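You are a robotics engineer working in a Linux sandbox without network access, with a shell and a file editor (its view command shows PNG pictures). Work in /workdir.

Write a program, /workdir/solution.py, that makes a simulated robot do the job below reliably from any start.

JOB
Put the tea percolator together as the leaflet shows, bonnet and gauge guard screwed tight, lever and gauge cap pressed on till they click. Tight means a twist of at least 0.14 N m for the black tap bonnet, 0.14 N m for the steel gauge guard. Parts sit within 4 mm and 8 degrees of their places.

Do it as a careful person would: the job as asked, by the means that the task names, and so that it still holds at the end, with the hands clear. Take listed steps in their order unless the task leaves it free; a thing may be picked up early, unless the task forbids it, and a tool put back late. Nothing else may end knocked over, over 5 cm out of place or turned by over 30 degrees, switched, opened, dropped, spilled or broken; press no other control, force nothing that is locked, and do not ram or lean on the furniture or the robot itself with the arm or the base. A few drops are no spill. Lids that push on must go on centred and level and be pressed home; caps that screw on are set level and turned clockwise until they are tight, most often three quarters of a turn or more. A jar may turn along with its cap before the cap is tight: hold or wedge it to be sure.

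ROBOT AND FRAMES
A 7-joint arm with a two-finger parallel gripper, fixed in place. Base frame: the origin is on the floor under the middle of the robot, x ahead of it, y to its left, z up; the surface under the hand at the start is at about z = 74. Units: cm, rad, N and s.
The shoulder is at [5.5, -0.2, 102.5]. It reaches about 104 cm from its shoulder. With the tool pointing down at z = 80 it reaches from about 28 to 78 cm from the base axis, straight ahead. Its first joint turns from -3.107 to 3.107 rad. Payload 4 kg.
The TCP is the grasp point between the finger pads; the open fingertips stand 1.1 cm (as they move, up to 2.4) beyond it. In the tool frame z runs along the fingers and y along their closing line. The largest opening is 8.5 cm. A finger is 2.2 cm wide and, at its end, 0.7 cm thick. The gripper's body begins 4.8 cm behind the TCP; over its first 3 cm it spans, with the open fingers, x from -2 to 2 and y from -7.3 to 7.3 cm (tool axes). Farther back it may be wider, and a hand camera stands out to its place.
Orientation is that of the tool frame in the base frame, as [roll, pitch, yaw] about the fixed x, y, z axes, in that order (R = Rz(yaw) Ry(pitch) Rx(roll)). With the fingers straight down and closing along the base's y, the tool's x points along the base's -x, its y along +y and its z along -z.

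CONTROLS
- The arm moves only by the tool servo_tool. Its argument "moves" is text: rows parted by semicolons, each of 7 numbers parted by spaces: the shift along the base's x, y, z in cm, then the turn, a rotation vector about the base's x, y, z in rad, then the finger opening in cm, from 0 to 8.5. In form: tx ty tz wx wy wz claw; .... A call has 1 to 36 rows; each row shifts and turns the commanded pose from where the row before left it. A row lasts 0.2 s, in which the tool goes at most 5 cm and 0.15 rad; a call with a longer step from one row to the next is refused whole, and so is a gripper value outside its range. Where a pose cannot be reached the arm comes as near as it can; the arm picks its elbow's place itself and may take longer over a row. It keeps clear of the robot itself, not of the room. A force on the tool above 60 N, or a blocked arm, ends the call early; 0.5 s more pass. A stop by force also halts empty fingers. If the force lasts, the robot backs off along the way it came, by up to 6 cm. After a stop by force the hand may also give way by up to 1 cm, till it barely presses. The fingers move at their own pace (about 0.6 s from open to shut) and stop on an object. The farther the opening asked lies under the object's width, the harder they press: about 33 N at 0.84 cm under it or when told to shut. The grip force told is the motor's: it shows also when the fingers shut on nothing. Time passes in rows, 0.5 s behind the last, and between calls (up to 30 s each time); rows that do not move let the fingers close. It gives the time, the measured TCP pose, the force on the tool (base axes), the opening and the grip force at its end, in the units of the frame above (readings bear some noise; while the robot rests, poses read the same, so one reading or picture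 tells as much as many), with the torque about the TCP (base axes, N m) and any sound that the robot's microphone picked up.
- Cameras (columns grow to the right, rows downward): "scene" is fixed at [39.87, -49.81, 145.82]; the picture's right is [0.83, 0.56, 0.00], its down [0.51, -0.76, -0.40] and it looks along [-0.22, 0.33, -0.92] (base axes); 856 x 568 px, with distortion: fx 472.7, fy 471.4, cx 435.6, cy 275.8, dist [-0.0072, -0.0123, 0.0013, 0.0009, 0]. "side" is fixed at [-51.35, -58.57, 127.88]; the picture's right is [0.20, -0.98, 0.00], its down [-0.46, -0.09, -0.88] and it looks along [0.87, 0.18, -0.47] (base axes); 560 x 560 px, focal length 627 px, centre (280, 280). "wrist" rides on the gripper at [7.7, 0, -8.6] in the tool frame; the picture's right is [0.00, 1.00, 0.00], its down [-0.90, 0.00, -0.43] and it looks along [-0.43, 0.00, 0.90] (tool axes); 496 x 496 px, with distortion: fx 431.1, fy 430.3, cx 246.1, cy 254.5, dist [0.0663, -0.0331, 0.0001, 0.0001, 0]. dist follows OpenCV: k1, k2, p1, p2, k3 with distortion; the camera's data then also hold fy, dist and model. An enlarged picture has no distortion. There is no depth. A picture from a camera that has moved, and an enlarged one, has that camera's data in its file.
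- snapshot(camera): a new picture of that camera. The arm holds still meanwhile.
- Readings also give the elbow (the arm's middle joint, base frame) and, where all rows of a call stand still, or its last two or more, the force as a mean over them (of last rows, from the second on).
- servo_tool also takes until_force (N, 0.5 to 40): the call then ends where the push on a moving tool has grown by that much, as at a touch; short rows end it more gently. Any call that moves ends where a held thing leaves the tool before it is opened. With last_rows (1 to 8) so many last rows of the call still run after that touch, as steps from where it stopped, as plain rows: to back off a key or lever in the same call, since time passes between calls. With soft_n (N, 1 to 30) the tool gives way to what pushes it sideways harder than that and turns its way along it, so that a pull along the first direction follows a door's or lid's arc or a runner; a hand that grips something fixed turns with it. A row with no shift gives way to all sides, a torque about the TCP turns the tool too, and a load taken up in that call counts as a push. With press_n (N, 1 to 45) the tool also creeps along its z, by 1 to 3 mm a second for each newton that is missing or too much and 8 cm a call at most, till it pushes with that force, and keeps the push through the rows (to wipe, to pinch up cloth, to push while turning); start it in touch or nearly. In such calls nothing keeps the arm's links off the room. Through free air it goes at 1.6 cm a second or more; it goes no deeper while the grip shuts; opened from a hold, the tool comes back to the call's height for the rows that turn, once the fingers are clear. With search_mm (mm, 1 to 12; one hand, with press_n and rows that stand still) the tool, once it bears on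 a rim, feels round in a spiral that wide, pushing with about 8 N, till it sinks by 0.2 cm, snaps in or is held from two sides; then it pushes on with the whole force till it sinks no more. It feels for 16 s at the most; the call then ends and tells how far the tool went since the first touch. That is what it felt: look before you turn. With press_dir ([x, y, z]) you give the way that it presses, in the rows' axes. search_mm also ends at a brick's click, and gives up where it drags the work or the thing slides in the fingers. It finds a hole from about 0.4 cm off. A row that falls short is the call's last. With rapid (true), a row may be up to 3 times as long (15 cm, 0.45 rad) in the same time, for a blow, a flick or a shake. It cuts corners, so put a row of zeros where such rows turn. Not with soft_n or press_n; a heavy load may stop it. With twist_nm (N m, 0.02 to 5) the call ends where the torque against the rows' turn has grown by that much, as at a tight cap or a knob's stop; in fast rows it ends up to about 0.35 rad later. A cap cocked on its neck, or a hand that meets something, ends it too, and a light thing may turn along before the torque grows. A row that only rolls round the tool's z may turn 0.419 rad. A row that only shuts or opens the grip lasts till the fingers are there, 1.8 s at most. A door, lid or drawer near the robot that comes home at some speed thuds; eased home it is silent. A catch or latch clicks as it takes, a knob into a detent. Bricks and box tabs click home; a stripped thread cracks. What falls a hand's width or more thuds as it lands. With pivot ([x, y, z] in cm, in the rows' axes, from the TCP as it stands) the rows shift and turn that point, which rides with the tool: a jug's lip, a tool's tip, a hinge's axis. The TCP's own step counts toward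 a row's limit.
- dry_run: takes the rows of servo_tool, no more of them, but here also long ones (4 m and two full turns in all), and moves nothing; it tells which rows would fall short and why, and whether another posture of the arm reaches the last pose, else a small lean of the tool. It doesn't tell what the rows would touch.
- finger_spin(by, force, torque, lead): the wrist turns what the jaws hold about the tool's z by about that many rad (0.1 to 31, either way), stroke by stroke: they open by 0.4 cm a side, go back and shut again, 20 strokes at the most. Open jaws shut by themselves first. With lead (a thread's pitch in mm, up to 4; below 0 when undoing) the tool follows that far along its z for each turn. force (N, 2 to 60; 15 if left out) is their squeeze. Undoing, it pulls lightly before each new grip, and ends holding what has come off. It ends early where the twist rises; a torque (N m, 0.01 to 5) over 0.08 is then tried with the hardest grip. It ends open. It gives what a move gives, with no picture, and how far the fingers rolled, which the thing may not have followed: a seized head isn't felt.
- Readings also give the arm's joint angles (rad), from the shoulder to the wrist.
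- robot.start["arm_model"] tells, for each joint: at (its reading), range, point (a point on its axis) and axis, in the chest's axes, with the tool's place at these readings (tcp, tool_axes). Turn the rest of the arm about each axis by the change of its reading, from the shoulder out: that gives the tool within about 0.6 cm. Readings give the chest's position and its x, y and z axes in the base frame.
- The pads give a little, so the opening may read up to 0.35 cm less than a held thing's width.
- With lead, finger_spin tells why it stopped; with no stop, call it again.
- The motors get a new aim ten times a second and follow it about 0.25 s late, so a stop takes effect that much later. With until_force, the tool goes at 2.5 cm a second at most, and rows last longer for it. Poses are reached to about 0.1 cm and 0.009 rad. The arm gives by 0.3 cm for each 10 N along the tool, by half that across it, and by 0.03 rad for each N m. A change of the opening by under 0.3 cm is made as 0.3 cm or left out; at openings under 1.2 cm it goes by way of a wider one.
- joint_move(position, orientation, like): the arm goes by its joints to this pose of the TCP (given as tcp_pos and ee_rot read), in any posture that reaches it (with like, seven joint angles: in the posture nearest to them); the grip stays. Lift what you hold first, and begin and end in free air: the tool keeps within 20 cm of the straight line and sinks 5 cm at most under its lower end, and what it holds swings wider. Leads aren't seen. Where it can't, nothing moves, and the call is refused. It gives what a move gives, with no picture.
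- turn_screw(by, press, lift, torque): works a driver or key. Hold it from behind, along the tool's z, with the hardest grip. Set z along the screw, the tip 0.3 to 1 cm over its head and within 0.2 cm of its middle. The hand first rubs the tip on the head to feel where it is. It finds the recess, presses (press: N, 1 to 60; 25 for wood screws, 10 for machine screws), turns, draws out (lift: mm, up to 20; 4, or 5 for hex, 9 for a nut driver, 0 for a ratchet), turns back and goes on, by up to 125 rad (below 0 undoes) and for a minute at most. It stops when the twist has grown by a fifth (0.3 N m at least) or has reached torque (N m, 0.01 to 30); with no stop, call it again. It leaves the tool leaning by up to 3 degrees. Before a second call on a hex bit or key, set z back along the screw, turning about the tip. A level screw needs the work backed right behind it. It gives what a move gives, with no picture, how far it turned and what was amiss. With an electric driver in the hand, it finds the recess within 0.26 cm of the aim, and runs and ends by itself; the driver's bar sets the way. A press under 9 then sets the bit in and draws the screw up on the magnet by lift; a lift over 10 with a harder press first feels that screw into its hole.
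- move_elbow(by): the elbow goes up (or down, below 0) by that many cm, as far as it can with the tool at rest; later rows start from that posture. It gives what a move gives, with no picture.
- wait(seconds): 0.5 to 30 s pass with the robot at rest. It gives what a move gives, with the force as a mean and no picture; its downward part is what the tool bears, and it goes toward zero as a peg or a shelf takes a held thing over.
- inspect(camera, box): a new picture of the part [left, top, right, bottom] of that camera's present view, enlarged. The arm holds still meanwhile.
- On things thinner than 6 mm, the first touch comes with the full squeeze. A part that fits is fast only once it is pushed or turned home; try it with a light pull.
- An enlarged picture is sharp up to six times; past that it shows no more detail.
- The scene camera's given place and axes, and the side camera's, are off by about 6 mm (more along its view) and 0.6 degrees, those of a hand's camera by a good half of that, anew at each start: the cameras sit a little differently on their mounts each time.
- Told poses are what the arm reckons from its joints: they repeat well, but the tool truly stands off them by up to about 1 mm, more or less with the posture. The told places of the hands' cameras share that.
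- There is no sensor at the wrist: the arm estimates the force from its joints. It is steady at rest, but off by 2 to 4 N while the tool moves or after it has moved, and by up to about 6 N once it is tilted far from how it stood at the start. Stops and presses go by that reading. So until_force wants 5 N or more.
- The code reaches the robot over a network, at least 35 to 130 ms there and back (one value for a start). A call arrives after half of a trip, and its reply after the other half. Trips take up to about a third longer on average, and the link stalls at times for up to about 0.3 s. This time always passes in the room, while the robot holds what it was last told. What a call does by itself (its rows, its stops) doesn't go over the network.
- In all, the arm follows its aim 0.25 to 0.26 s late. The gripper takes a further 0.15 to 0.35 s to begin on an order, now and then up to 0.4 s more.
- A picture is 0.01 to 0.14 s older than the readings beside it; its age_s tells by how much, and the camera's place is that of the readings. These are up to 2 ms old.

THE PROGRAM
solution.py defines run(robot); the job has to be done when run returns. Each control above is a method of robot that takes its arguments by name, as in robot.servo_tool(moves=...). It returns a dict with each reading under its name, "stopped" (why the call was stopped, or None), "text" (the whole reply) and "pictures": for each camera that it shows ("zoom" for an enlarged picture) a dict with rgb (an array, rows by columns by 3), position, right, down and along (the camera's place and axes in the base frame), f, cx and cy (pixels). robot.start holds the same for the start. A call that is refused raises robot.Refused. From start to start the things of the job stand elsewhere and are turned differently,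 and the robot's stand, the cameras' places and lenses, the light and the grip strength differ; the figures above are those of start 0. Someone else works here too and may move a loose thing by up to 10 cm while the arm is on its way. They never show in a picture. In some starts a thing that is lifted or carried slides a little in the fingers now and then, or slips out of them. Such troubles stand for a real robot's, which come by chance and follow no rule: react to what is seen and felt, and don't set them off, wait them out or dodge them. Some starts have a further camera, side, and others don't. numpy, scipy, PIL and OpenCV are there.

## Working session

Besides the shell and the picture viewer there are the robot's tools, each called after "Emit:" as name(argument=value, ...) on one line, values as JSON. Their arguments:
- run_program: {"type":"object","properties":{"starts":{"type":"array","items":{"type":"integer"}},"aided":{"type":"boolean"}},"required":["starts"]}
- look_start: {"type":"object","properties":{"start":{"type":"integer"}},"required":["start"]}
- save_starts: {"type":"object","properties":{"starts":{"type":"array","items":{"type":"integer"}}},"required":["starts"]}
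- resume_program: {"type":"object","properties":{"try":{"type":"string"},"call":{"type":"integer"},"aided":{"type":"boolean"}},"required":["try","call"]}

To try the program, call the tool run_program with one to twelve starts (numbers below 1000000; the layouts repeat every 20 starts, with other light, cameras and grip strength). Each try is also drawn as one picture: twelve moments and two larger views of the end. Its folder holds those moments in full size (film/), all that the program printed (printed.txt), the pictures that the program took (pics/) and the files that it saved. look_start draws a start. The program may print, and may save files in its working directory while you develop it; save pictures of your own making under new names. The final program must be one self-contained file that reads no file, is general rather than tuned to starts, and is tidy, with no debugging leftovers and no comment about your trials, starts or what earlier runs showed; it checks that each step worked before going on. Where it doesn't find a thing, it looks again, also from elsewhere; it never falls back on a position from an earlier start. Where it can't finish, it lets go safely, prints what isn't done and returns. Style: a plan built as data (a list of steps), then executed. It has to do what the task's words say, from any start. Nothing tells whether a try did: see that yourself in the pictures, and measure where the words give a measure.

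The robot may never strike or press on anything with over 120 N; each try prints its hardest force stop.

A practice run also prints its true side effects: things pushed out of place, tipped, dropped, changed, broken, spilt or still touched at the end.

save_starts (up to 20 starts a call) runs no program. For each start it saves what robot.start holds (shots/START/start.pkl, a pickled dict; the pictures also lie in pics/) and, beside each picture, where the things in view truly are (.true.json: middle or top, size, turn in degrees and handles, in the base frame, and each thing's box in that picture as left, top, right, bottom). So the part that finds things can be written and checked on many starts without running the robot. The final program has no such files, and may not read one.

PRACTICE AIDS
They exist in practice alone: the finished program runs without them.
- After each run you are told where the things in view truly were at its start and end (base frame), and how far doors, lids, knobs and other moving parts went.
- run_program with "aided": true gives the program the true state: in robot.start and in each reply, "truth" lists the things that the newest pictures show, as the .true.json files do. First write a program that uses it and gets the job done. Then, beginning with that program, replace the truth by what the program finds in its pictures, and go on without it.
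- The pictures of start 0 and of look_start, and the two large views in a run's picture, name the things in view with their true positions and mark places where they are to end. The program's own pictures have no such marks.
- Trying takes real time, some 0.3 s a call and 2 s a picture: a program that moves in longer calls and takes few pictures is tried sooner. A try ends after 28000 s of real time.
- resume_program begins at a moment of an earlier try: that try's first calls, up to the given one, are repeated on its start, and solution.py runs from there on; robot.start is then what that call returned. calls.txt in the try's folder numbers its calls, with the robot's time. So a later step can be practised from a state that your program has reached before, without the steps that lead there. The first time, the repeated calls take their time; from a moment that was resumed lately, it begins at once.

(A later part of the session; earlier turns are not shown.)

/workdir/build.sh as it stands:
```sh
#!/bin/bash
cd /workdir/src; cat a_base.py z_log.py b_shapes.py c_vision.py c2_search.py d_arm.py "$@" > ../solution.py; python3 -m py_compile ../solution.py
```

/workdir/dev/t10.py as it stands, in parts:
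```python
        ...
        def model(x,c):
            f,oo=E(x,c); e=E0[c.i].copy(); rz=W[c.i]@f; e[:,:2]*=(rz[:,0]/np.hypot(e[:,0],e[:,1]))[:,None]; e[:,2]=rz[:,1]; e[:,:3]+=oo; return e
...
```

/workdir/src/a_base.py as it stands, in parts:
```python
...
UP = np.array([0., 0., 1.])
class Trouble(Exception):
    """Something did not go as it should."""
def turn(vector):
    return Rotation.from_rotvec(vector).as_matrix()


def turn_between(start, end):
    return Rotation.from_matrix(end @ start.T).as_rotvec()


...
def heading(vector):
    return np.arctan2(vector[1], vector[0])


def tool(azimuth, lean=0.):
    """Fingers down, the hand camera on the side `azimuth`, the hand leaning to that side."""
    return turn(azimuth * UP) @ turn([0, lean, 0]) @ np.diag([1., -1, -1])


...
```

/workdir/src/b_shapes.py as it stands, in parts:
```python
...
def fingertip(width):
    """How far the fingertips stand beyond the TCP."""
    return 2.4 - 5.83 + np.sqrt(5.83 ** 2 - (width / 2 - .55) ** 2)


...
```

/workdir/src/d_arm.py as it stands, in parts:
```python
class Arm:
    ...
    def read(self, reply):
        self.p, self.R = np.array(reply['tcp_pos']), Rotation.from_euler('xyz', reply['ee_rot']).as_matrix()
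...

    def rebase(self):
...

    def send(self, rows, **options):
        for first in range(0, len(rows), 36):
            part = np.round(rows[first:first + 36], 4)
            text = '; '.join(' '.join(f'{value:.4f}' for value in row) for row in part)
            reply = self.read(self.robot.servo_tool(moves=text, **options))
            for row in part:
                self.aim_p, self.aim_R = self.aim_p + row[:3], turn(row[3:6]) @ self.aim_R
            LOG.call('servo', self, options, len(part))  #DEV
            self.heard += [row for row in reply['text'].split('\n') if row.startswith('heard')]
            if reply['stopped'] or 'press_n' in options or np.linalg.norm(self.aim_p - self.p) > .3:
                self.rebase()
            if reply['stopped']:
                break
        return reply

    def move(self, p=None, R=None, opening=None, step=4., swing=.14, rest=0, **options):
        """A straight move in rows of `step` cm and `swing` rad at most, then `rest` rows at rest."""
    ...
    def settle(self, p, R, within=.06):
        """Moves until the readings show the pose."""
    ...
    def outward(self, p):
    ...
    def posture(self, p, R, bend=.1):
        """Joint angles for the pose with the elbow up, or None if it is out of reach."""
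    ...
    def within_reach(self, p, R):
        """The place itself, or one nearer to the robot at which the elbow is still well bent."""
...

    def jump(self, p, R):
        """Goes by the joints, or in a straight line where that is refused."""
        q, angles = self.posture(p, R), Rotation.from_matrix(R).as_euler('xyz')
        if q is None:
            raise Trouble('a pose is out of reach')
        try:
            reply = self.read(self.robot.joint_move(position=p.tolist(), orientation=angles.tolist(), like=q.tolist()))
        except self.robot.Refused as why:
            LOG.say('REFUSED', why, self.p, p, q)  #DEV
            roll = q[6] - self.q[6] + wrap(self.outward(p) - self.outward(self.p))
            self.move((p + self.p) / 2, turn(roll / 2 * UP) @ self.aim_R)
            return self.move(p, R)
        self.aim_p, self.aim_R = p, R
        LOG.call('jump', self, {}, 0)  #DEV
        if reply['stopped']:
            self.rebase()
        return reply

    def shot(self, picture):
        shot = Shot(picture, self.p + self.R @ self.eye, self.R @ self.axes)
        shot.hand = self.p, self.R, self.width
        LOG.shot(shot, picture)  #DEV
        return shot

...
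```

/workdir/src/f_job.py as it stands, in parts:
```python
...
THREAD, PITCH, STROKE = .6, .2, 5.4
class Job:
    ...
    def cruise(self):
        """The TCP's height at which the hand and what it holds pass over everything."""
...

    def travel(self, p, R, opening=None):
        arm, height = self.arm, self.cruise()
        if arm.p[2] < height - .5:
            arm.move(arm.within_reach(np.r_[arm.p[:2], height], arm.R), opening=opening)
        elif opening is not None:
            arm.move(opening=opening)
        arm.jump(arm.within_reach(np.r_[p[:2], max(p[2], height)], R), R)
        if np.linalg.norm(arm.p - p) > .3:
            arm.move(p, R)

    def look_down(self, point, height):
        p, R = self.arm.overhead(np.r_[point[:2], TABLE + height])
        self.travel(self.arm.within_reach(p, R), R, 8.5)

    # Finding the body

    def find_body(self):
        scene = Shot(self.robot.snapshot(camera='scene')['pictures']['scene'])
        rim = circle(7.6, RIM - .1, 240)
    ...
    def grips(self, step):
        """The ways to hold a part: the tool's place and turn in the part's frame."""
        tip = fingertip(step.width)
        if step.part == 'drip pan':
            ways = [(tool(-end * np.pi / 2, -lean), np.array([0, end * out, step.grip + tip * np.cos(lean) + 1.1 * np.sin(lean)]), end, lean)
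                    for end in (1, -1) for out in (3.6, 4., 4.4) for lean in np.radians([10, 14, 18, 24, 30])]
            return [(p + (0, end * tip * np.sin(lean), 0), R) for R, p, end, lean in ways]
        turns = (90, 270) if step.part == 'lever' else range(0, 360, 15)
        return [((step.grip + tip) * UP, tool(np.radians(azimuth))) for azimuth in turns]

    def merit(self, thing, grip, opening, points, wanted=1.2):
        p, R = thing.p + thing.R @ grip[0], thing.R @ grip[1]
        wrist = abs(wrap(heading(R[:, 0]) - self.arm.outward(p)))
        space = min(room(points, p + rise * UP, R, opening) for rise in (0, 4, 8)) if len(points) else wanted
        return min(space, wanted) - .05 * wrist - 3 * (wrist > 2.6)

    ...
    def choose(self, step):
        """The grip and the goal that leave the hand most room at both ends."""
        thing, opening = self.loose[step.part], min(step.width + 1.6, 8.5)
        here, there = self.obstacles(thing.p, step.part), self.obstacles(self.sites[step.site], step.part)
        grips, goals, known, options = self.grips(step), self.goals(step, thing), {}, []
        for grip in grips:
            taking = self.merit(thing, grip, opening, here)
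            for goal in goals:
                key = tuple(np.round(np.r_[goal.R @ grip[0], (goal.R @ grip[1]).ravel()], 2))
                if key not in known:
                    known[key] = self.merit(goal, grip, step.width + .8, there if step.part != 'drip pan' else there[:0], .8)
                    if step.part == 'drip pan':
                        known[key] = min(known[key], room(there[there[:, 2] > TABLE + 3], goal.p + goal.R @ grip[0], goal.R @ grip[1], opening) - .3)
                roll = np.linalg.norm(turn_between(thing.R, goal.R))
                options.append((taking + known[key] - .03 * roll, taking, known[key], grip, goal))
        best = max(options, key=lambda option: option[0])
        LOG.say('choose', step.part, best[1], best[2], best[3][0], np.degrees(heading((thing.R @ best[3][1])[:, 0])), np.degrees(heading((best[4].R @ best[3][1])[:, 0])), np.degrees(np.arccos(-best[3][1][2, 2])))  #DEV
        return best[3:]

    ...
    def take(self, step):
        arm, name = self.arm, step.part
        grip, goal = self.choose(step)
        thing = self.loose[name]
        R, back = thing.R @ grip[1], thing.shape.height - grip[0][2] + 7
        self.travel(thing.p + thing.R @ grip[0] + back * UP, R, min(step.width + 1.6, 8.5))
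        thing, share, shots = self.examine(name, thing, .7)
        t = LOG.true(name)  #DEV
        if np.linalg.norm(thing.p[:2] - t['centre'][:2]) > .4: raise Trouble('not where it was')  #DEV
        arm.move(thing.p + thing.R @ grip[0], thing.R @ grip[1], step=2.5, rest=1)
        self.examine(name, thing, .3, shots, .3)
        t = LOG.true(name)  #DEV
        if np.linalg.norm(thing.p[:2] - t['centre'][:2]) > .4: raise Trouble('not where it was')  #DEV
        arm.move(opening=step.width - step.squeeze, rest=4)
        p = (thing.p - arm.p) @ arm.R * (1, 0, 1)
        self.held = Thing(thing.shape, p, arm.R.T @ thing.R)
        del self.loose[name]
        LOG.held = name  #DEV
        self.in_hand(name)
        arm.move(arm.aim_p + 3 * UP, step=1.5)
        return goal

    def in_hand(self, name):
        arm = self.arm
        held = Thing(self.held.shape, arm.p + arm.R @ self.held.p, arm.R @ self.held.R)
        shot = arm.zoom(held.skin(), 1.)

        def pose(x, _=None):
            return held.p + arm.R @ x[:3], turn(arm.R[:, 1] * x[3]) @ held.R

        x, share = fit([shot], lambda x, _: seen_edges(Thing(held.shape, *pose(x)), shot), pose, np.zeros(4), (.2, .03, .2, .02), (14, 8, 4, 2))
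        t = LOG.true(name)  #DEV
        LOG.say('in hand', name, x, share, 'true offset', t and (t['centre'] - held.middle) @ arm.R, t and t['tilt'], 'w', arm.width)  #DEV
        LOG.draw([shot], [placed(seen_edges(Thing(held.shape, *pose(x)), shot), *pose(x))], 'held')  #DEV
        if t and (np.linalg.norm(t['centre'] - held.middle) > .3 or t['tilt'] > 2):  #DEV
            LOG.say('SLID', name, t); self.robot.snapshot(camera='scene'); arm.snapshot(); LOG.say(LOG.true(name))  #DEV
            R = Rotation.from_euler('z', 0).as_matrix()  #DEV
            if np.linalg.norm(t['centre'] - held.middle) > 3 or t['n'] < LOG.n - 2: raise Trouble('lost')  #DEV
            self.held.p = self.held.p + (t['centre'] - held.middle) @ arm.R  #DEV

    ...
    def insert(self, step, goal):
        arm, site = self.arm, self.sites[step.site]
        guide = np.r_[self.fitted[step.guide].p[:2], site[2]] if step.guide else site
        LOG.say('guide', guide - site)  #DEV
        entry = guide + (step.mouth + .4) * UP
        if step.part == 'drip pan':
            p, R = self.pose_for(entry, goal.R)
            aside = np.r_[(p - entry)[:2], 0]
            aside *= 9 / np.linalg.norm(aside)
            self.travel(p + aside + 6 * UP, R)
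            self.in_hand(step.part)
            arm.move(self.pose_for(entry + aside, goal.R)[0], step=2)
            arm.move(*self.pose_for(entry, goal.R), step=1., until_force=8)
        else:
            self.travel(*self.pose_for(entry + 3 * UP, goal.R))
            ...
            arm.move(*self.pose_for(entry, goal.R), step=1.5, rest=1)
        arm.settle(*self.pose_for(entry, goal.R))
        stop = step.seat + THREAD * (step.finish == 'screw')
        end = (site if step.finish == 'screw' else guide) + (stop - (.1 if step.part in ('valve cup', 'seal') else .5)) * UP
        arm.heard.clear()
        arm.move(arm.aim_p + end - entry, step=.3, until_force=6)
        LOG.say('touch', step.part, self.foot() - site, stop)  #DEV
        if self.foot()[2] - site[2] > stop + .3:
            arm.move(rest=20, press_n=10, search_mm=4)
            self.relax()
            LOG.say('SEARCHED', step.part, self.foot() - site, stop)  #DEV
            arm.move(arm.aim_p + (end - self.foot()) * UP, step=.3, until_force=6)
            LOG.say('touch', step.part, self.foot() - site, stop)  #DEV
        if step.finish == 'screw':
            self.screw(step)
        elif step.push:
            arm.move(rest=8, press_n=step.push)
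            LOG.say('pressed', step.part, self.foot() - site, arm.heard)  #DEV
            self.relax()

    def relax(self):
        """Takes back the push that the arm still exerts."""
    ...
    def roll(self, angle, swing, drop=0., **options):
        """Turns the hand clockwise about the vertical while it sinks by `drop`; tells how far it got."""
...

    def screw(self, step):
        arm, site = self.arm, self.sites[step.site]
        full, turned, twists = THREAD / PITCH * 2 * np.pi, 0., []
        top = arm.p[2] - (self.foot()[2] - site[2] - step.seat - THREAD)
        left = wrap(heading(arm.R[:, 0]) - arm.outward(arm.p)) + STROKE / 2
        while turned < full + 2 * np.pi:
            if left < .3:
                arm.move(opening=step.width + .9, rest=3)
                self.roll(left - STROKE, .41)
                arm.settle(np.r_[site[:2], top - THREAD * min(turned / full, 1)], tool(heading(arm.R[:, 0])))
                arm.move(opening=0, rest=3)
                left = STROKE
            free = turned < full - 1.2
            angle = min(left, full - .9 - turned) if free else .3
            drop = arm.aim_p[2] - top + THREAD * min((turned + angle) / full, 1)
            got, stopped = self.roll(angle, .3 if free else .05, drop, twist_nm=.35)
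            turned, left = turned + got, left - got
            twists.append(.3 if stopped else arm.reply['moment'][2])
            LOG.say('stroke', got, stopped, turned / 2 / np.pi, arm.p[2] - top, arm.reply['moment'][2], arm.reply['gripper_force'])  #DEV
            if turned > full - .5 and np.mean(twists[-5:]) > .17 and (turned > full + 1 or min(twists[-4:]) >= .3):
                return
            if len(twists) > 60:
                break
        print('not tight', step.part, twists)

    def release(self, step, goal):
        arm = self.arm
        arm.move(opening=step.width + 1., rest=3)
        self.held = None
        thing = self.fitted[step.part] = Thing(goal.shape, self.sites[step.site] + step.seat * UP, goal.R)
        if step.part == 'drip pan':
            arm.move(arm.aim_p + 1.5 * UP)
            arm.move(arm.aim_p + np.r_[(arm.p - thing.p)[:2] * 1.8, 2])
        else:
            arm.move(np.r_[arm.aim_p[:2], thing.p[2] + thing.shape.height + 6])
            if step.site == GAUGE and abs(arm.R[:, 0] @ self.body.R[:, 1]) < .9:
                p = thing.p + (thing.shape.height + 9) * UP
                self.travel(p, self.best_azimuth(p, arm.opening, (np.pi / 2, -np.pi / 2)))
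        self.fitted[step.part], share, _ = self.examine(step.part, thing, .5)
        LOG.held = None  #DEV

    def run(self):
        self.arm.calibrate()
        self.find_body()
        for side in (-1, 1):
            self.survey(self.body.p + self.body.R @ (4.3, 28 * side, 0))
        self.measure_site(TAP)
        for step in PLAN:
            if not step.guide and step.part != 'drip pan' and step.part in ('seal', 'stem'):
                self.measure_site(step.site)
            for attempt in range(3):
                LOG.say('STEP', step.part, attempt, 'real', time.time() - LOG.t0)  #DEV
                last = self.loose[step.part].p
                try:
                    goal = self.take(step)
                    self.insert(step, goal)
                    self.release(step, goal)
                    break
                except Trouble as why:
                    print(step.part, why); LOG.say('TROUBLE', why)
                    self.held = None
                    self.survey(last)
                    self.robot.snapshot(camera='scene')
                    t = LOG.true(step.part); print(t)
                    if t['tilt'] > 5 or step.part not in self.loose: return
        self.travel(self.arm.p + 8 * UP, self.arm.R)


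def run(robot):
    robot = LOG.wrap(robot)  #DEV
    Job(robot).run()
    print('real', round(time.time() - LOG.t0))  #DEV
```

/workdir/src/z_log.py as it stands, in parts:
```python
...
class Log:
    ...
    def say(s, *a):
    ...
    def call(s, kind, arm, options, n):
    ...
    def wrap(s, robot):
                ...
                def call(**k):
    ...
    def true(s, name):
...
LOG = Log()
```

```bash
cd /workdir; python3 - <<'E'
s=open('src/d_arm.py').read()
a=s.index("    def jump(self"); b=s.index("    def shot(self")
s=s[:a]+'''    def stretch(self, p, R):
        """The share of the arm's length that the pose takes."""
        shoulder, elbow, wrist = np.array(self.model['point'])[[1, 3, 5]]
        away = p - np.linalg.norm(wrist - self.model['tcp']) * R[:, 2] - shoulder - self.robot.start['chest position']
        return np.linalg.norm(away) / (np.linalg.norm(elbow - shoulder) + np.linalg.norm(wrist - elbow))

    def winding(self, p, R):
        """How far the hand is turned against the arm."""
        return wrap(heading(np.cross(R[:, 1], -UP)) - self.outward(p))

    def swing(self, p, R):
        """Goes round the base to a pose, never winding the wrist past its half turn."""
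        start, level = self.aim_p, (1, 1, 0)
        sweep = wrap(self.outward(p) - self.outward(start))
        spin = sweep + self.winding(p, R) - self.winding(start, self.aim_R)
        tilt, end = turn_between(self.aim_R, turn(-spin * UP) @ R), turn(-sweep * UP) @ (p - self.base)
        way = abs(sweep) * max(np.linalg.norm(end * level), np.linalg.norm((start - self.base) * level))
        n = int(max((way + np.linalg.norm(self.base + end - start)) / 4.5, (abs(spin) + np.linalg.norm(tilt)) / .145)) + 1
        poses = [(self.base + turn(t * sweep * UP) @ ((1 - t) * (start - self.base) + t * end),
                  turn(t * spin * UP) @ turn(t * tilt) @ self.aim_R) for t in np.linspace(0, 1, n + 1)]
        self.send([[*(b - a), *turn_between(A, B), self.opening] for (a, A), (b, B) in zip(poses, poses[1:])])

    def jump(self, p, R):
        """Goes by the joints into the usual posture. The tool may sink by 5 cm on the way."""
        q, angles = self.posture(p, R), Rotation.from_matrix(R).as_euler('xyz')
        if q is None:
            raise Trouble('a pose is out of reach')
        try:
            self.read(self.robot.joint_move(position=p.tolist(), orientation=angles.tolist(), like=q.tolist()))
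        except self.robot.Refused as why:
            raise Trouble(f'the arm cannot get there: {why}')
        self.rebase()
        LOG.call('jump', self, {}, 0)  #DEV

    def at(self, p, R):
        return np.linalg.norm(self.p - p) < .6 and np.linalg.norm(turn_between(self.R, R)) < .05

'''+s[b:]
s=s.replace("            if reply['stopped'] or 'press_n' in options or np.linalg.norm(self.aim_p - self.p) > .3:\n                self.rebase()\n            if reply['stopped']:\n                break",
"""            short = 'out of reach' in reply['text']
            if reply['stopped'] or short or 'press_n' in options:
                self.rebase()
            if reply['stopped'] or short:
                break""")
open('src/d_arm.py','w').write(s)

s=open('src/f_job.py').read()
a=s.index("    def travel(self"); b=s.index("    def look_down(self")
s=s[:a]+'''    def travel(self, p, R, opening=None):
        arm, height = self.arm, self.cruise()
        if arm.p[2] < height - .5:
            arm.move(arm.within_reach(np.r_[arm.p[:2], height], arm.R))
        arm.opening = arm.opening if opening is None else opening
        over = arm.within_reach(np.r_[p[:2], max(p[2], height)], R)
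        arm.swing(over, R)
        if not arm.at(over, R):
            LOG.say('JUMP', over, arm.p, arm.q)  #DEV
            arm.move(arm.within_reach(np.r_[arm.p[:2], height + 8], arm.R))
            arm.jump(arm.within_reach(np.r_[p[:2], height + 8], R), R)
        if np.linalg.norm(arm.p - p) > .3:
            arm.move(p, R)
        LOG.say('arrived', arm.q, arm.reply['elbow'])  #DEV
        if not arm.at(p, R):
            raise Trouble('the arm does not get there')

'''+s[b:]
s=s.replace('''        return [((step.grip + tip) * UP, tool(np.radians(azimuth))) for azimuth in turns]
''','''        ways = [(tool(azimuth, lean), lean) for azimuth in np.radians(turns) for lean in np.radians([0, 10, -10, 17, -17, 24, -24, 32, -32])]
        return [((step.grip + .7 * abs(np.sin(lean))) * UP - R @ (.4 * np.sign(lean), 0, tip), R) for R, lean in ways]
''')
s=s.replace('''        wrist = abs(wrap(heading(R[:, 0]) - self.arm.outward(p)))
''','''        wrist = abs(self.arm.winding(p, R))
        if self.arm.stretch(p + 7 * UP, R) > .98:
            return -20.
''')
s=s.replace("options.append((taking + known[key] - .03 * roll,","options.append((taking + known[key] - .03 * roll - (step.part != 'drip pan') * 1.2 * np.arccos(min(-grip[1][2, 2], 1)),")
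s=s.replace("np.degrees(np.arccos(-best[3][1][2, 2]))","np.degrees(np.arccos(min(1, -best[3][1][2, 2])))")
s=s.replace("            taking = self.merit(thing, grip, opening, here)\n","            taking = self.merit(thing, grip, opening, here)\n            if taking < -10:\n                continue\n")
s=s.replace("        R, back = thing.R @ grip[1], thing.shape.height - grip[0][2] + 7\n","        R, back = thing.R @ grip[1], thing.shape.height - grip[0][2] + 7\n")
s=s.replace("arm.move(rest=20, press_n=10, search_mm=4)","arm.move(rest=20, press_n=10, search_mm=4, press_dir=[0, 0, -1])")
s=s.replace("arm.move(rest=8, press_n=step.push)","arm.move(rest=8, press_n=step.push, press_dir=[0, 0, -1])")
a=s.index("    def screw(self"); b=s.index("    def release(self")
s=s[:a]+'''    def regrip(self, step, height, azimuth):
        """Lets go of a part on its thread and grips it again, upright, with the fingertips at `height`."""
        arm, site = self.arm, self.sites[step.site]
        p = site + (height + fingertip(step.width)) * UP
        arm.move(opening=step.width + .9, rest=3)
        if arm.R[2, 2] > -.998:
            arm.move(p + .3 * UP, tool(heading(arm.R[:, 0])))
        angle = arm.winding(p, arm.R) - wrap(azimuth - arm.outward(p))
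        if abs(angle) > .02:
            self.roll(angle, .41)
        arm.move(p, tool(azimuth), step=2)
        arm.settle(p, tool(azimuth))
        arm.move(opening=0, rest=3)

    def screw(self, step):
        arm, site = self.arm, self.sites[step.site]
        full, turned, twists = THREAD / PITCH * 2 * np.pi, 0., []
        low = step.seat + step.grip

        def height(angle):
            return low + THREAD * max(1 - angle / full, 0)

        left = arm.winding(arm.p, arm.R) + STROKE / 2 if arm.R[2, 2] < -.998 else 0
        while True:
            if left < .3:
                self.regrip(step, height(turned), arm.outward(site) + STROKE / 2)
                left = STROKE
            free = turned < full - 1.2
            angle = min(left, full - .9 - turned) if free else .3
            got, stopped = self.roll(angle, .3 if free else .05, height(turned) - height(turned + angle), twist_nm=.35)
            turned, left = turned + got, left - got
            twists.append(.3 if stopped else arm.reply['moment'][2])
            LOG.say('stroke', got, stopped, turned / 2 / np.pi, arm.p[2] - site[2] - low - fingertip(step.width), arm.reply['moment'][2], arm.reply['gripper_force'])  #DEV
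            if turned > full + 1 or (turned > full - .5 and min(twists[-3:]) >= .3) or len(twists) > 40:
                break
        if step.part == 'guard':
            facing = heading(-self.body.R[:, 0])
            self.regrip(step, low, facing + .45)
            for _ in range(2):
                self.regrip(step, step.seat + 2.2, facing + .45)
                arm.move(rest=8, press_n=26)
                for _ in range(4):
                    got, stopped = self.roll(.2, .05, twist_nm=.4, press_n=26)
                    LOG.say('hard', got, stopped, arm.reply['moment'], arm.force, arm.p - site, arm.width)  #DEV
                self.relax()

'''+s[b:]
s=s.replace('''                    print(step.part, why); LOG.say('TROUBLE', why)
                    self.held = None
''','''                    print(step.part, why); LOG.say('TROUBLE', why)
                    self.held = None; LOG.held = None
                    self.arm.move(opening=step.width + 1.6, rest=3); self.arm.move(self.arm.p + 4 * UP)
''')
s=s.replace('''        LOG.say('guide', guide - site)  #DEV
''','''        LOG.say('guide', guide - site)  #DEV
        t = LOG.true('percolator')
        if np.linalg.norm(self.body.p[:2] + 6.75 * self.body.R[:2, 0] - t['centre'][:2]) > 1: print('POT MOVED', t); raise SystemExit
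''')
s=s.replace("    Job(robot).run()\n","    try: Job(robot).run()\n    except SystemExit: pass\n")
s=s.replace("t = LOG.true(step.part); print(t)","t = LOG.true(step.part); print(t['centre'], t['tilt'])")
s=s.replace("LOG.say('SLID', name, t); self.robot","print('SLID', name, np.round((t['centre'] - held.middle) @ arm.R, 2), t['tilt'], '#', LOG.n); LOG.say('SLID', name, t); self.robot")
open('src/f_job.py','w').write(s)
E
./build.sh f_job.py
```

```text
(no output)
```

Emit:
run_program(starts=[4,5,6,7,8,9], aided=true)

```text
start 4: the program ran to its end; ended at 766 s after 456 calls; force stops 0; side effects: none; picture: runs/024_start4/film.png
truly, at the start (base frame, cm): tea percolator middle [34.4, -42.7, 85.2], turned -133.0 degrees; white valve cup middle [32.2, -66.1, 75.9], turned -135.0 degrees; brass plunger middle [13.8, -49.1, 77.2], turned -135.0 degrees; orange gauge seal middle [17.6, -80.2, 75.2], turned -135.0 degrees; clear gauge tube middle [9.6, -53.4, 78.7], turned -135.0 degrees; steel riser stem middle [2.0, -61.4, 80.8], turned -135.0 degrees; steel tea basket middle [70.7, -22.4, 76.4], turned 85.0 degrees; steel basket cover middle [61.9, -35.5, 75.7], turned -129.0 degrees; percolator lid middle [52.7, -19.0, 76.8], turned -129.0 degrees; grey drip pan middle [21.6, -61.9, 75.4], turned -135.0 degrees; black tap bonnet middle [26.5, -71.1, 75.8], turned -135.0 degrees; red tap lever middle [22.1, -75.8, 77.5], turned -135.0 degrees; steel gauge guard middle [10.6, -63.6, 78.9], turned -135.0 degrees; blue gauge cap middle [5.9, -68.4, 75.9], turned -135.0 degrees
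truly, at the end (base frame, cm): tea percolator middle [33.6, -42.5, 85.2], turned -132.0 degrees; white valve cup middle [25.5, -35.3, 85.7], turned -132.0 degrees; brass plunger middle [25.5, -35.3, 87.8], turned -114.0 degrees; orange gauge seal middle [30.1, -39.3, 86.0], turned 131.0 degrees; clear gauge tube middle [30.1, -39.3, 91.2], turned -126.0 degrees; steel riser stem middle [38.8, -47.0, 88.4], turned -90.0 degrees; steel tea basket middle [38.9, -47.0, 91.5], turned 56.0 degrees; steel basket cover middle [38.9, -47.0, 94.2], turned -128.0 degrees; percolator lid middle [38.8, -47.1, 98.1], turned -159.0 degrees; grey drip pan middle [25.4, -35.3, 75.8], turned -132.0 degrees; black tap bonnet middle [25.5, -35.2, 86.6], turned -117.0 degrees; red tap lever middle [25.5, -35.2, 91.2], turned -162.0 degrees; steel gauge guard middle [30.0, -39.3, 89.7], turned -161.0 degrees; blue gauge cap middle [31.2, -39.2, 95.5], turned -82.0 degrees
real 494

start 5: the program ran to its end; ended at 675 s after 408 calls; force stops 0; side effects: none; picture: runs/024_start5/film.png
truly, at the start (base frame, cm): tea percolator middle [39.5, -1.0, 85.2], turned -90.0 degrees; white valve cup middle [54.9, -18.9, 75.9], turned -90.0 degrees; brass plunger middle [29.9, -19.8, 77.2], turned -90.0 degrees; orange gauge seal middle [54.5, -39.2, 75.2], turned -90.0 degrees; clear gauge tube middle [29.9, -25.8, 78.7], turned -90.0 degrees; steel riser stem middle [30.2, -36.8, 80.8], turned -90.0 degrees; steel tea basket middle [53.0, 33.9, 76.4], turned -90.0 degrees; percolator lid middle [35.5, 26.9, 76.8], turned -90.0 degrees; grey drip pan middle [44.4, -23.3, 75.4], turned -90.0 degrees; black tap bonnet middle [54.4, -26.4, 75.8], turned -90.0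 degrees; red tap lever middle [54.6, -32.9, 77.5], turned -90.0 degrees; steel gauge guard middle [37.9, -32.3, 78.9], turned -90.0 degrees; blue gauge cap middle [37.8, -39.0, 75.9], turned -90.0 degrees; teal parts tray middle [42.4, -28.8, 75.1], turned -90.0 degrees
truly, at the end (base frame, cm): tea percolator middle [39.3, -0.9, 85.2], turned -91.0 degrees; white valve cup middle [28.3, -0.8, 85.7], turned -76.0 degrees; brass plunger middle [28.3, -0.8, 87.8], turned -50.0 degrees; orange gauge seal middle [34.4, -0.9, 86.0], turned -60.0 degrees; clear gauge tube middle [34.4, -0.9, 91.1], turned -45.0 degrees; steel riser stem middle [46.1, -1.1, 88.4], turned -45.0 degrees; steel tea basket middle [46.1, -1.1, 91.5], turned -104.0 degrees; percolator lid middle [46.2, -1.0, 98.1], turned -135.0 degrees; grey drip pan middle [28.3, -0.9, 75.8], turned -90.0 degrees; black tap bonnet middle [28.4, -0.8, 86.6], turned -76.0 degrees; red tap lever middle [28.4, -0.8, 91.1], turned -90.0 degrees; steel gauge guard middle [34.5, -0.9, 89.3], turned -45.0 degrees; blue gauge cap middle [34.5, -0.9, 94.5], turned -45.0 degrees
real 400

start 6: the program ran to its end; ended at 643 s after 398 calls; force stops 0; side effects: none; picture: runs/024_start6/film.png
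truly, at the start (base frame, cm): tea percolator middle [39.5, -1.0, 85.2], turned -90.0 degrees; white valve cup middle [54.5, -19.0, 75.9], turned -90.0 degrees; brass plunger middle [29.5, -20.0, 77.2], turned -90.0 degrees; orange gauge seal middle [54.2, -39.3, 75.2], turned -90.0 degrees; clear gauge tube middle [29.5, -26.0, 78.7], turned -90.0 degrees; steel riser stem middle [29.8, -37.0, 80.8], turned -90.0 degrees; steel tea basket middle [52.8, 33.4, 76.4], turned -90.0 degrees; steel basket cover middle [54.1, 21.1, 75.7], turned -150.0 degrees; percolator lid middle [35.3, 26.2, 76.8], turned -90.0 degrees; grey drip pan middle [44.0, -23.5, 75.4], turned -90.0 degrees; black tap bonnet middle [54.0, -26.5, 75.8], turned -90.0 degrees; red tap lever middle [54.2, -33.0, 77.5], turned -90.0 degrees; steel gauge guard middle [37.5, -32.5, 78.9], turned -90.0 degrees; blue gauge cap middle [37.5, -39.2, 75.9], turned -90.0 degrees; teal parts tray middle [42.3, 26.3, 74.7], turned -90.0 degrees; leaflet middle [84.9, 30.7, 87.3], turned -89.0 degrees
truly, at the end (base frame, cm): tea percolator middle [39.4, -1.0, 85.2], turned -90.0 degrees; white valve cup middle [28.4, -0.9, 85.7], turned -76.0 degrees; brass plunger middle [28.5, -0.9, 87.8], turned -63.0 degrees; orange gauge seal middle [34.5, -0.9, 86.0], turned -60.0 degrees; clear gauge tube middle [34.5, -1.0, 91.1], turned -45.0 degrees; steel riser stem middle [46.2, -1.0, 88.4], turned -30.0 degrees; steel tea basket middle [46.2, -1.0, 91.5], turned -114.0 degrees; steel basket cover middle [46.2, -1.1, 94.2], turned -163.0 degrees; percolator lid middle [46.3, -1.0, 98.1], turned -120.0 degrees; grey drip pan middle [28.4, -0.9, 75.8], turned -90.0 degrees; black tap bonnet middle [28.5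, -1.0, 86.6], turned -120.0 degrees; red tap lever middle [28.5, -1.0, 91.1], turned -89.0 degrees; steel gauge guard middle [34.6, -1.0, 89.3], turned -44.0 degrees; blue gauge cap middle [34.6, -1.0, 94.5], turned -75.0 degrees
SLID seal [ 0.03  0.09 -0.1 ] 3 # 180
real 373

start 7: the program ran to its end; ended at 657 s after 410 calls; force stops 0; side effects: none; picture: runs/024_start7/film.png
truly, at the start (base frame, cm): tea percolator middle [29.0, -37.6, 85.2], turned -138.0 degrees; white valve cup middle [25.1, -59.0, 75.9], turned -135.0 degrees; brass plunger middle [6.7, -42.1, 77.2], turned -135.0 degrees; orange gauge seal middle [10.6, -73.2, 75.2], turned -135.0 degrees; clear gauge tube middle [2.5, -46.3, 78.7], turned -135.0 degrees; steel riser stem middle [-5.1, -54.3, 80.8], turned -135.0 degrees; steel tea basket middle [62.2, -19.1, 76.4], turned -134.0 degrees; steel basket cover middle [52.4, -29.1, 75.7], turned -134.0 degrees; percolator lid middle [44.8, -11.9, 76.8], turned -134.0 degrees; grey drip pan middle [14.5, -54.8, 75.4], turned -135.0 degrees; black tap bonnet middle [19.5, -64.0, 75.8], turned -135.0 degrees; red tap lever middle [15.0, -68.7, 77.5], turned -135.0 degrees; steel gauge guard middle [3.6, -56.6, 78.9], turned -135.0 degrees; blue gauge cap middle [-1.2, -61.3, 75.9], turned -135.0 degrees; teal parts tray middle [49.8, -16.8, 74.7], turned -134.0 degrees
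truly, at the end (base frame, cm): tea percolator middle [29.1, -37.5, 85.2], turned -140.0 degrees; white valve cup middle [22.0, -29.2, 85.7], turned -112.0 degrees; brass plunger middle [22.0, -29.2, 87.8], turned -90.0 degrees; orange gauge seal middle [25.9, -33.8, 86.0], turned -135.0 degrees; clear gauge tube middle [25.9, -33.7, 91.1], turned -104.0 degrees; steel riser stem middle [33.5, -42.6, 88.4], turned -105.0 degrees; steel tea basket middle [33.6, -42.5, 91.5], turned -170.0 degrees; steel basket cover middle [33.6, -42.5, 94.2], turned -149.0 degrees; percolator lid middle [33.6, -42.7, 98.1], turned -164.0 degrees; grey drip pan middle [22.0, -29.1, 75.8], turned -139.0 degrees; black tap bonnet middle [22.0, -29.1, 86.6], turned -137.0 degrees; red tap lever middle [22.0, -29.1, 91.1], turned -137.0 degrees; steel gauge guard middle [26.0, -33.8, 89.3], turned -104.0 degrees; blue gauge cap middle [26.0, -33.8, 94.5], turned -105.0 degrees
real 383

start 8: the program ran to its end; ended at 616 s after 398 calls; force stops 0; side effects: none; picture: runs/024_start8/film.png
truly, at the start (base frame, cm): tea percolator middle [27.2, -35.7, 85.2], turned -135.0 degrees; white valve cup middle [25.6, -58.6, 75.9], turned -135.0 degrees; brass plunger middle [7.1, -41.8, 77.2], turned -135.0 degrees; orange gauge seal middle [11.1, -72.9, 75.2], turned -135.0 degrees; clear gauge tube middle [2.9, -46.0, 78.7], turned -135.0 degrees; steel riser stem middle [-4.6, -54.1, 80.8], turned -135.0 degrees; steel tea basket middle [60.1, -18.2, 76.4], turned 157.0 degrees; steel basket cover middle [51.3, -30.0, 75.7], turned -135.0 degrees; percolator lid middle [43.8, -12.7, 76.8], turned -135.0 degrees; grey drip pan middle [15.0, -54.4, 75.4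], turned -135.0 degrees; black tap bonnet middle [20.0, -63.6, 75.8], turned -135.0 degrees; red tap lever middle [15.6, -68.4, 77.5], turned -135.0 degrees; steel gauge guard middle [4.0, -56.3, 78.9], turned -135.0 degrees; blue gauge cap middle [-0.7, -61.0, 75.9], turned -135.0 degrees; teal parts tray middle [48.8, -17.7, 74.7], turned -135.0 degrees
truly, at the end (base frame, cm): tea percolator middle [27.2, -35.6, 85.2], turned -136.0 degrees; white valve cup middle [19.6, -27.7, 85.7], turned -135.0 degrees; brass plunger middle [19.6, -27.7, 87.8], turned -120.0 degrees; orange gauge seal middle [23.8, -32.1, 86.0], turned -136.0 degrees; clear gauge tube middle [23.7, -32.2, 91.1], turned -104.0 degrees; steel riser stem middle [31.9, -40.4, 88.4], turned -105.0 degrees; steel tea basket middle [31.9, -40.5, 91.5], turned 127.0 degrees; steel basket cover middle [32.0, -40.5, 94.2], turned -150.0 degrees; percolator lid middle [32.0, -40.6, 98.1], turned -165.0 degrees; grey drip pan middle [19.5, -27.7, 75.8], turned -137.0 degrees; black tap bonnet middle [19.5, -27.7, 86.6], turned -61.0 degrees; red tap lever middle [19.5, -27.7, 91.1], turned -137.0 degrees; steel gauge guard middle [23.8, -32.1, 89.3], turned -104.0 degrees; blue gauge cap middle [23.8, -32.1, 94.5], turned -135.0 degrees
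real 376

start 9: the program ran to its end; ended at 634 s after 403 calls; force stops 0; side effects: none; picture: runs/024_start9/film.png
truly, at the start (base frame, cm): tea percolator middle [30.7, -32.1, 85.2], turned -135.0 degrees; white valve cup middle [28.8, -55.2, 75.9], turned -132.0 degrees; brass plunger middle [9.4, -39.3, 77.2], turned -132.0 degrees; orange gauge seal middle [15.1, -70.2, 75.2], turned -132.0 degrees; clear gauge tube middle [5.4, -43.8, 78.7], turned -132.0 degrees; steel riser stem middle [-1.7, -52.3, 80.8], turned -132.0 degrees; steel tea basket middle [68.1, -13.0, 76.4], turned -84.0 degrees; steel basket cover middle [57.1, -25.4, 75.7], turned -135.0 degrees; percolator lid middle [49.8, -8.0, 76.8], turned -135.0 degrees; grey drip pan middle [17.9, -51.6, 75.4], turned -132.0 degrees; black tap bonnet middle [23.4, -60.5, 75.8], turned -132.0 degrees; red tap lever middle [19.3, -65.5, 77.5], turned -132.0 degrees; steel gauge guard middle [7.1, -54.0, 78.9], turned -132.0 degrees; blue gauge cap middle [2.7, -59.0, 75.9], turned -132.0 degrees; teal parts tray middle [12.8, -54.4, 75.1], turned -132.0 degrees
truly, at the end (base frame, cm): tea percolator middle [30.7, -32.1, 85.2], turned -135.0 degrees; white valve cup middle [23.0, -24.3, 85.7], turned -132.0 degrees; brass plunger middle [23.0, -24.3, 87.8], turned -97.0 degrees; orange gauge seal middle [27.2, -28.6, 86.0], turned -116.0 degrees; clear gauge tube middle [27.3, -28.7, 91.1], turned -101.0 degrees; steel riser stem middle [35.5, -37.0, 88.4], turned -102.0 degrees; steel tea basket middle [35.4, -37.0, 91.5], turned -114.0 degrees; steel basket cover middle [35.5, -37.0, 94.2], turned -150.0 degrees; percolator lid middle [35.6, -37.0, 98.1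], turned -165.0 degrees; grey drip pan middle [23.0, -24.4, 75.8], turned -135.0 degrees; black tap bonnet middle [23.0, -24.3, 86.6], turned -117.0 degrees; red tap lever middle [23.0, -24.3, 91.1], turned -135.0 degrees; steel gauge guard middle [27.3, -28.7, 89.3], turned -101.0 degrees; blue gauge cap middle [27.3, -28.7, 94.5], turned -86.0 degrees
real 368
```

```bash
cd /workdir; for k in 5 6 7 8 9; do echo == $k; grep -E "SEARCHED|JUMP|MOVED|TROUBLE|heard|^calib|^bias" runs/024_start$k/log.txt | grep -v "^   #" | cut -c1-110 | sed 's/ mean.*//' | tr '\n' ';' | sed 's/  */ /g'; echo; done; echo; grep -E "^(STEP|SEARCHED|JUMP|MOVED tea|TROUBLE|pressed|touch|choose|stroke|hard|bias|guide|in hand)" runs/024_start4/log.txt | cut -c1-150 | sed -n '16,95p' | sed 's/  */ /g'
```

```text
== 5
calib [ 0.321 -0.078 0.189 0.006 0.005 -0.002] 0.457 1.614;bias 17.75 [ 0.014 0. -0. ];SEARCHED lever [-0.11 0.338 13.933] 14.0;pressed lever [-0.11 0.327 13.933] ['heard: snap'];bias 11.65 [-0.008 0.008 0. ];pressed cap [-0.022 -0.023 18.893] ['heard: snap'];bias 0.0 [0.001 0.044 0. ];JUMP [ 30.2 -36.8 102.4] [ 36.93 -30.27 102.97] [-3.06 -0.717 -1.515 1.602 -0.775 1.508 0.607];
== 6
calib [-0.239 0.067 -0.346 0.001 0.001 0.01 ] 0.356 1.56;bias 17.75 [0. 0. 0.];pressed lever [ 0.011 0.062 13.989] ['heard: snap'];bias 11.65 [0.008 0.016 0. ];MOVED orange gauge seal [54.2, -39.3, 75.2] -90.0 0 #178 -> [54.1, -39.5, 75.3] -90.0 3 #179;pressed cap [-0.018 0.004 18.852] ['heard: snap'];bias 0.0 [-0.025 0.045 -0.012];
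== 7
calib [ 0.024 -0.114 -0.631 0.003 -0.006 0.007] 0.334 1.574;bias 17.75 [ 0.01 -0.011 -0. ];SEARCHED lever [ 0.408 0.467 14.098] 14.0;pressed lever [ 0.404 0.415 13.978] ['heard: snap'];bias 11.65 [0.024 0.033 0. ];pressed cap [ 0.013 -0.029 18.889] ['heard: snap'];bias 0.0 [0.038 0.044 0.017];
== 8
calib [ 0.329 0.273 -0.575 0.01 -0.02 0.015] 0.241 0.897;bias 17.75 [ 0.082 0.232 -0. ];pressed lever [ 0.095 0.111 13.99 ] ['heard: snap'];bias 11.65 [-0.039 0.019 -0. ];SEARCHED cap [-0.042 0.101 18.86 ] 18.9;pressed cap [-0.032 0.098 18.851] ['heard: snap'];bias 0.0 [-0.09 -0.062 -0.042];
== 9
calib [-0.267 -0.34 0.287 0. -0.012 0. ] 0.441 1.379;bias 17.75 [ 0.051 -0.01 -0. ];pressed lever [ 0.053 0.099 13.986] ['heard: snap'];bias 11.65 [ 0.006 0.04 -0. ];pressed cap [-0.032 0.024 18.905] ['heard: snap'];bias 0.0 [0.023 0.039 0.01 ];

in hand plunger [-0.054 0.001 0.227 0.026] 0.439 true offset [ 0.042 -0.096 0.005] 0 w 0.8
guide [-0.058 0.033 0. ]
in hand plunger [-0.044 0.001 0.231 0.031] 0.475 true offset [ 0.11 -0.009 -0.065] 0 w 0.8
touch plunger [-0.056 0.018 10.99 ] 11.0
STEP bonnet 0 real 64.872
choose bonnet 1.199 0.646 [ 0.008 -0.004 2.974] -75.0 -60.0 10.0
in hand bonnet [ 0.237 -0.009 -0.47 0.011] 0.686 true offset [ 0.065 -0.062 -0.122] 0 w 3.99
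guide [-0.029 -0.009 0. ]
in hand bonnet [ 0.22 -0.012 -0.444 0.014] 0.699 true offset [ 0.081 0.028 -0.097] 0 w 3.99
touch bonnet [-0.076 0.026 11.798] 11.8
stroke 5.407 False 0.861 0.427 0.04 42.5
stroke 5.403 False 1.721 0.227 0.04 42.6
stroke 5.394 False 2.579 0.017 0.14 43.2
stroke 1.752 False 2.858 -0.013 0.11 42.3
stroke 0.295 False 2.905 -0.023 0.13 42.5
stroke 0.298 False 2.952 -0.033 0.35 42.4
stroke 0.294 False 2.999 -0.043 0.26 42.3
stroke 0.101 True 3.015 -0.043 -0.12 42.6
stroke 0.007 True 3.016 -0.043 0.03 42.4
stroke 0.075 True 3.028 -0.053 -0.13 41.2
STEP lever 0 real 112.199
choose lever 1.15 0.735 [0. 0.932 5.818] -135.0 -133.352 32.0
in hand lever [ 0.237 -0.054 -0.185 0.011] 0.451 true offset [ 0.073 -0.085 0.046] 0 w 1.01
guide [-0.029 -0.009 0. ]
in hand lever [ 0.332 -0.047 -0.3 0.018] 0.424 true offset [ 0.119 -0.04 0. ] 1 w 1.01
touch lever [-0.016 -0.014 14.109] 14.0
pressed lever [ 0.002 0.026 13.963] ['heard: snap']
bias 11.65 [-0.017 -0.006 0. ] mean [ 30.855 -39.446 85.856] true [34.4, -42.7, 85.2] -133.0
STEP seal 0 real 131.384
choose seal 1.194 0.259 [-0.529 0.305 3.49 ] -75.0 -45.0 24.0
in hand seal [ 0.151 -0.011 -0.281 0.015] 0.594 true offset [ 0.139 -0.056 -0.04 ] 1 w 1.15
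guide [0. 0. 0.]
in hand seal [ 0.136 -0.014 -0.272 0.011] 0.722 true offset [0.044 0.01 0.039] 1 w 1.15
touch seal [ 0.037 0.006 11.518] 11.2
SEARCHED seal [-0.455 0.674 10.928] 11.2
touch seal [-0.441 0.671 10.936] 11.2
STEP guard 0 real 161.765
choose guard 1.191 0.798 [ 0. 0. 10.38] -75.0 -60.0 0.0
in hand guard [-0.165 -0.008 0.321 0.015] 0.353 true offset [-0.064 0.165 0.009] 2 w 2.12
guide [0. 0. 0.]
in hand guard [-0.058 -0.014 0.204 0.015] 0.363 true offset [-0.028 0.166 -0.022] 1 w 2.12
touch guard [ 0.037 0.046 11.796] 11.4
SEARCHED guard [-0.262 0.462 11.056] 11.4
touch guard [-0.268 0.459 11.026] 11.4
stroke 0.724 True 0.115 0.104 0.02 34.0
stroke 0.208 True 0.148 0.104 0.11 34.3
stroke 1.741 False 0.425 0.104 0.11 33.9
stroke 0.405 True 0.49 0.484 -0.07 42.3
stroke 0.195 True 0.521 0.444 0.01 42.3
stroke 0.217 True 0.555 0.404 -0.16 42.5
stroke 0.305 True 0.604 0.394 -0.1 43.0
stroke 0.227 True 0.64 0.384 -0.11 42.7
stroke 0.103 True 0.657 0.374 0.03 42.9
stroke 0.801 True 0.784 0.384 0.2 42.5
stroke 3.147 False 1.285 0.294 0.08 43.1
stroke 0.317 True 1.335 0.254 -0.07 42.7
stroke 0.143 True 1.358 0.234 -0.01 42.4
stroke 1.0 True 1.517 0.164 0.05 42.7
stroke 0.187 True 1.547 0.144 -0.15 42.8
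stroke 0.311 True 1.597 0.124 0.0 42.7
stroke 0.146 True 1.62 0.124 -0.02 42.6
stroke 0.477 True 1.696 0.124 0.03 43.0
stroke 0.073 True 1.707 0.124 -0.11 42.4
stroke 0.175 True 1.735 0.164 -0.11 42.6
stroke 0.188 True 1.765 0.184 0.04 42.5
stroke 0.104 True 1.782 0.184 -0.02 42.7
stroke 0.486 True 1.859 0.154 0.08 43.0
stroke 0.105 True 1.876 0.164 0.05 42.8
stroke 0.536 True 1.961 0.174 0.13 42.6
stroke 0.591 True 2.055 0.204 0.07 43.0
stroke 0.093 True 2.07 0.204 0.03 42.9
stroke 0.468 False 2.144 0.224 0.18 43.6
stroke 0.29 True 2.191 0.174 0.06 43.0
stroke 0.659 True 2.295 0.084 0.06 42.6
stroke 0.068 True 2.306 0.074 0.16 41.9
stroke 3.449 False 2.855 -0.016 0.2 43.0
stroke 0.301 False 2.903 0.014 0.29 42.6
stroke 0.301 False 2.951 -0.006 0.28 43.2
stroke 0.295 False 2.998 -0.016 0.23 42.6
stroke 0.253 True 3.038 -0.036 0.18 42.3
```

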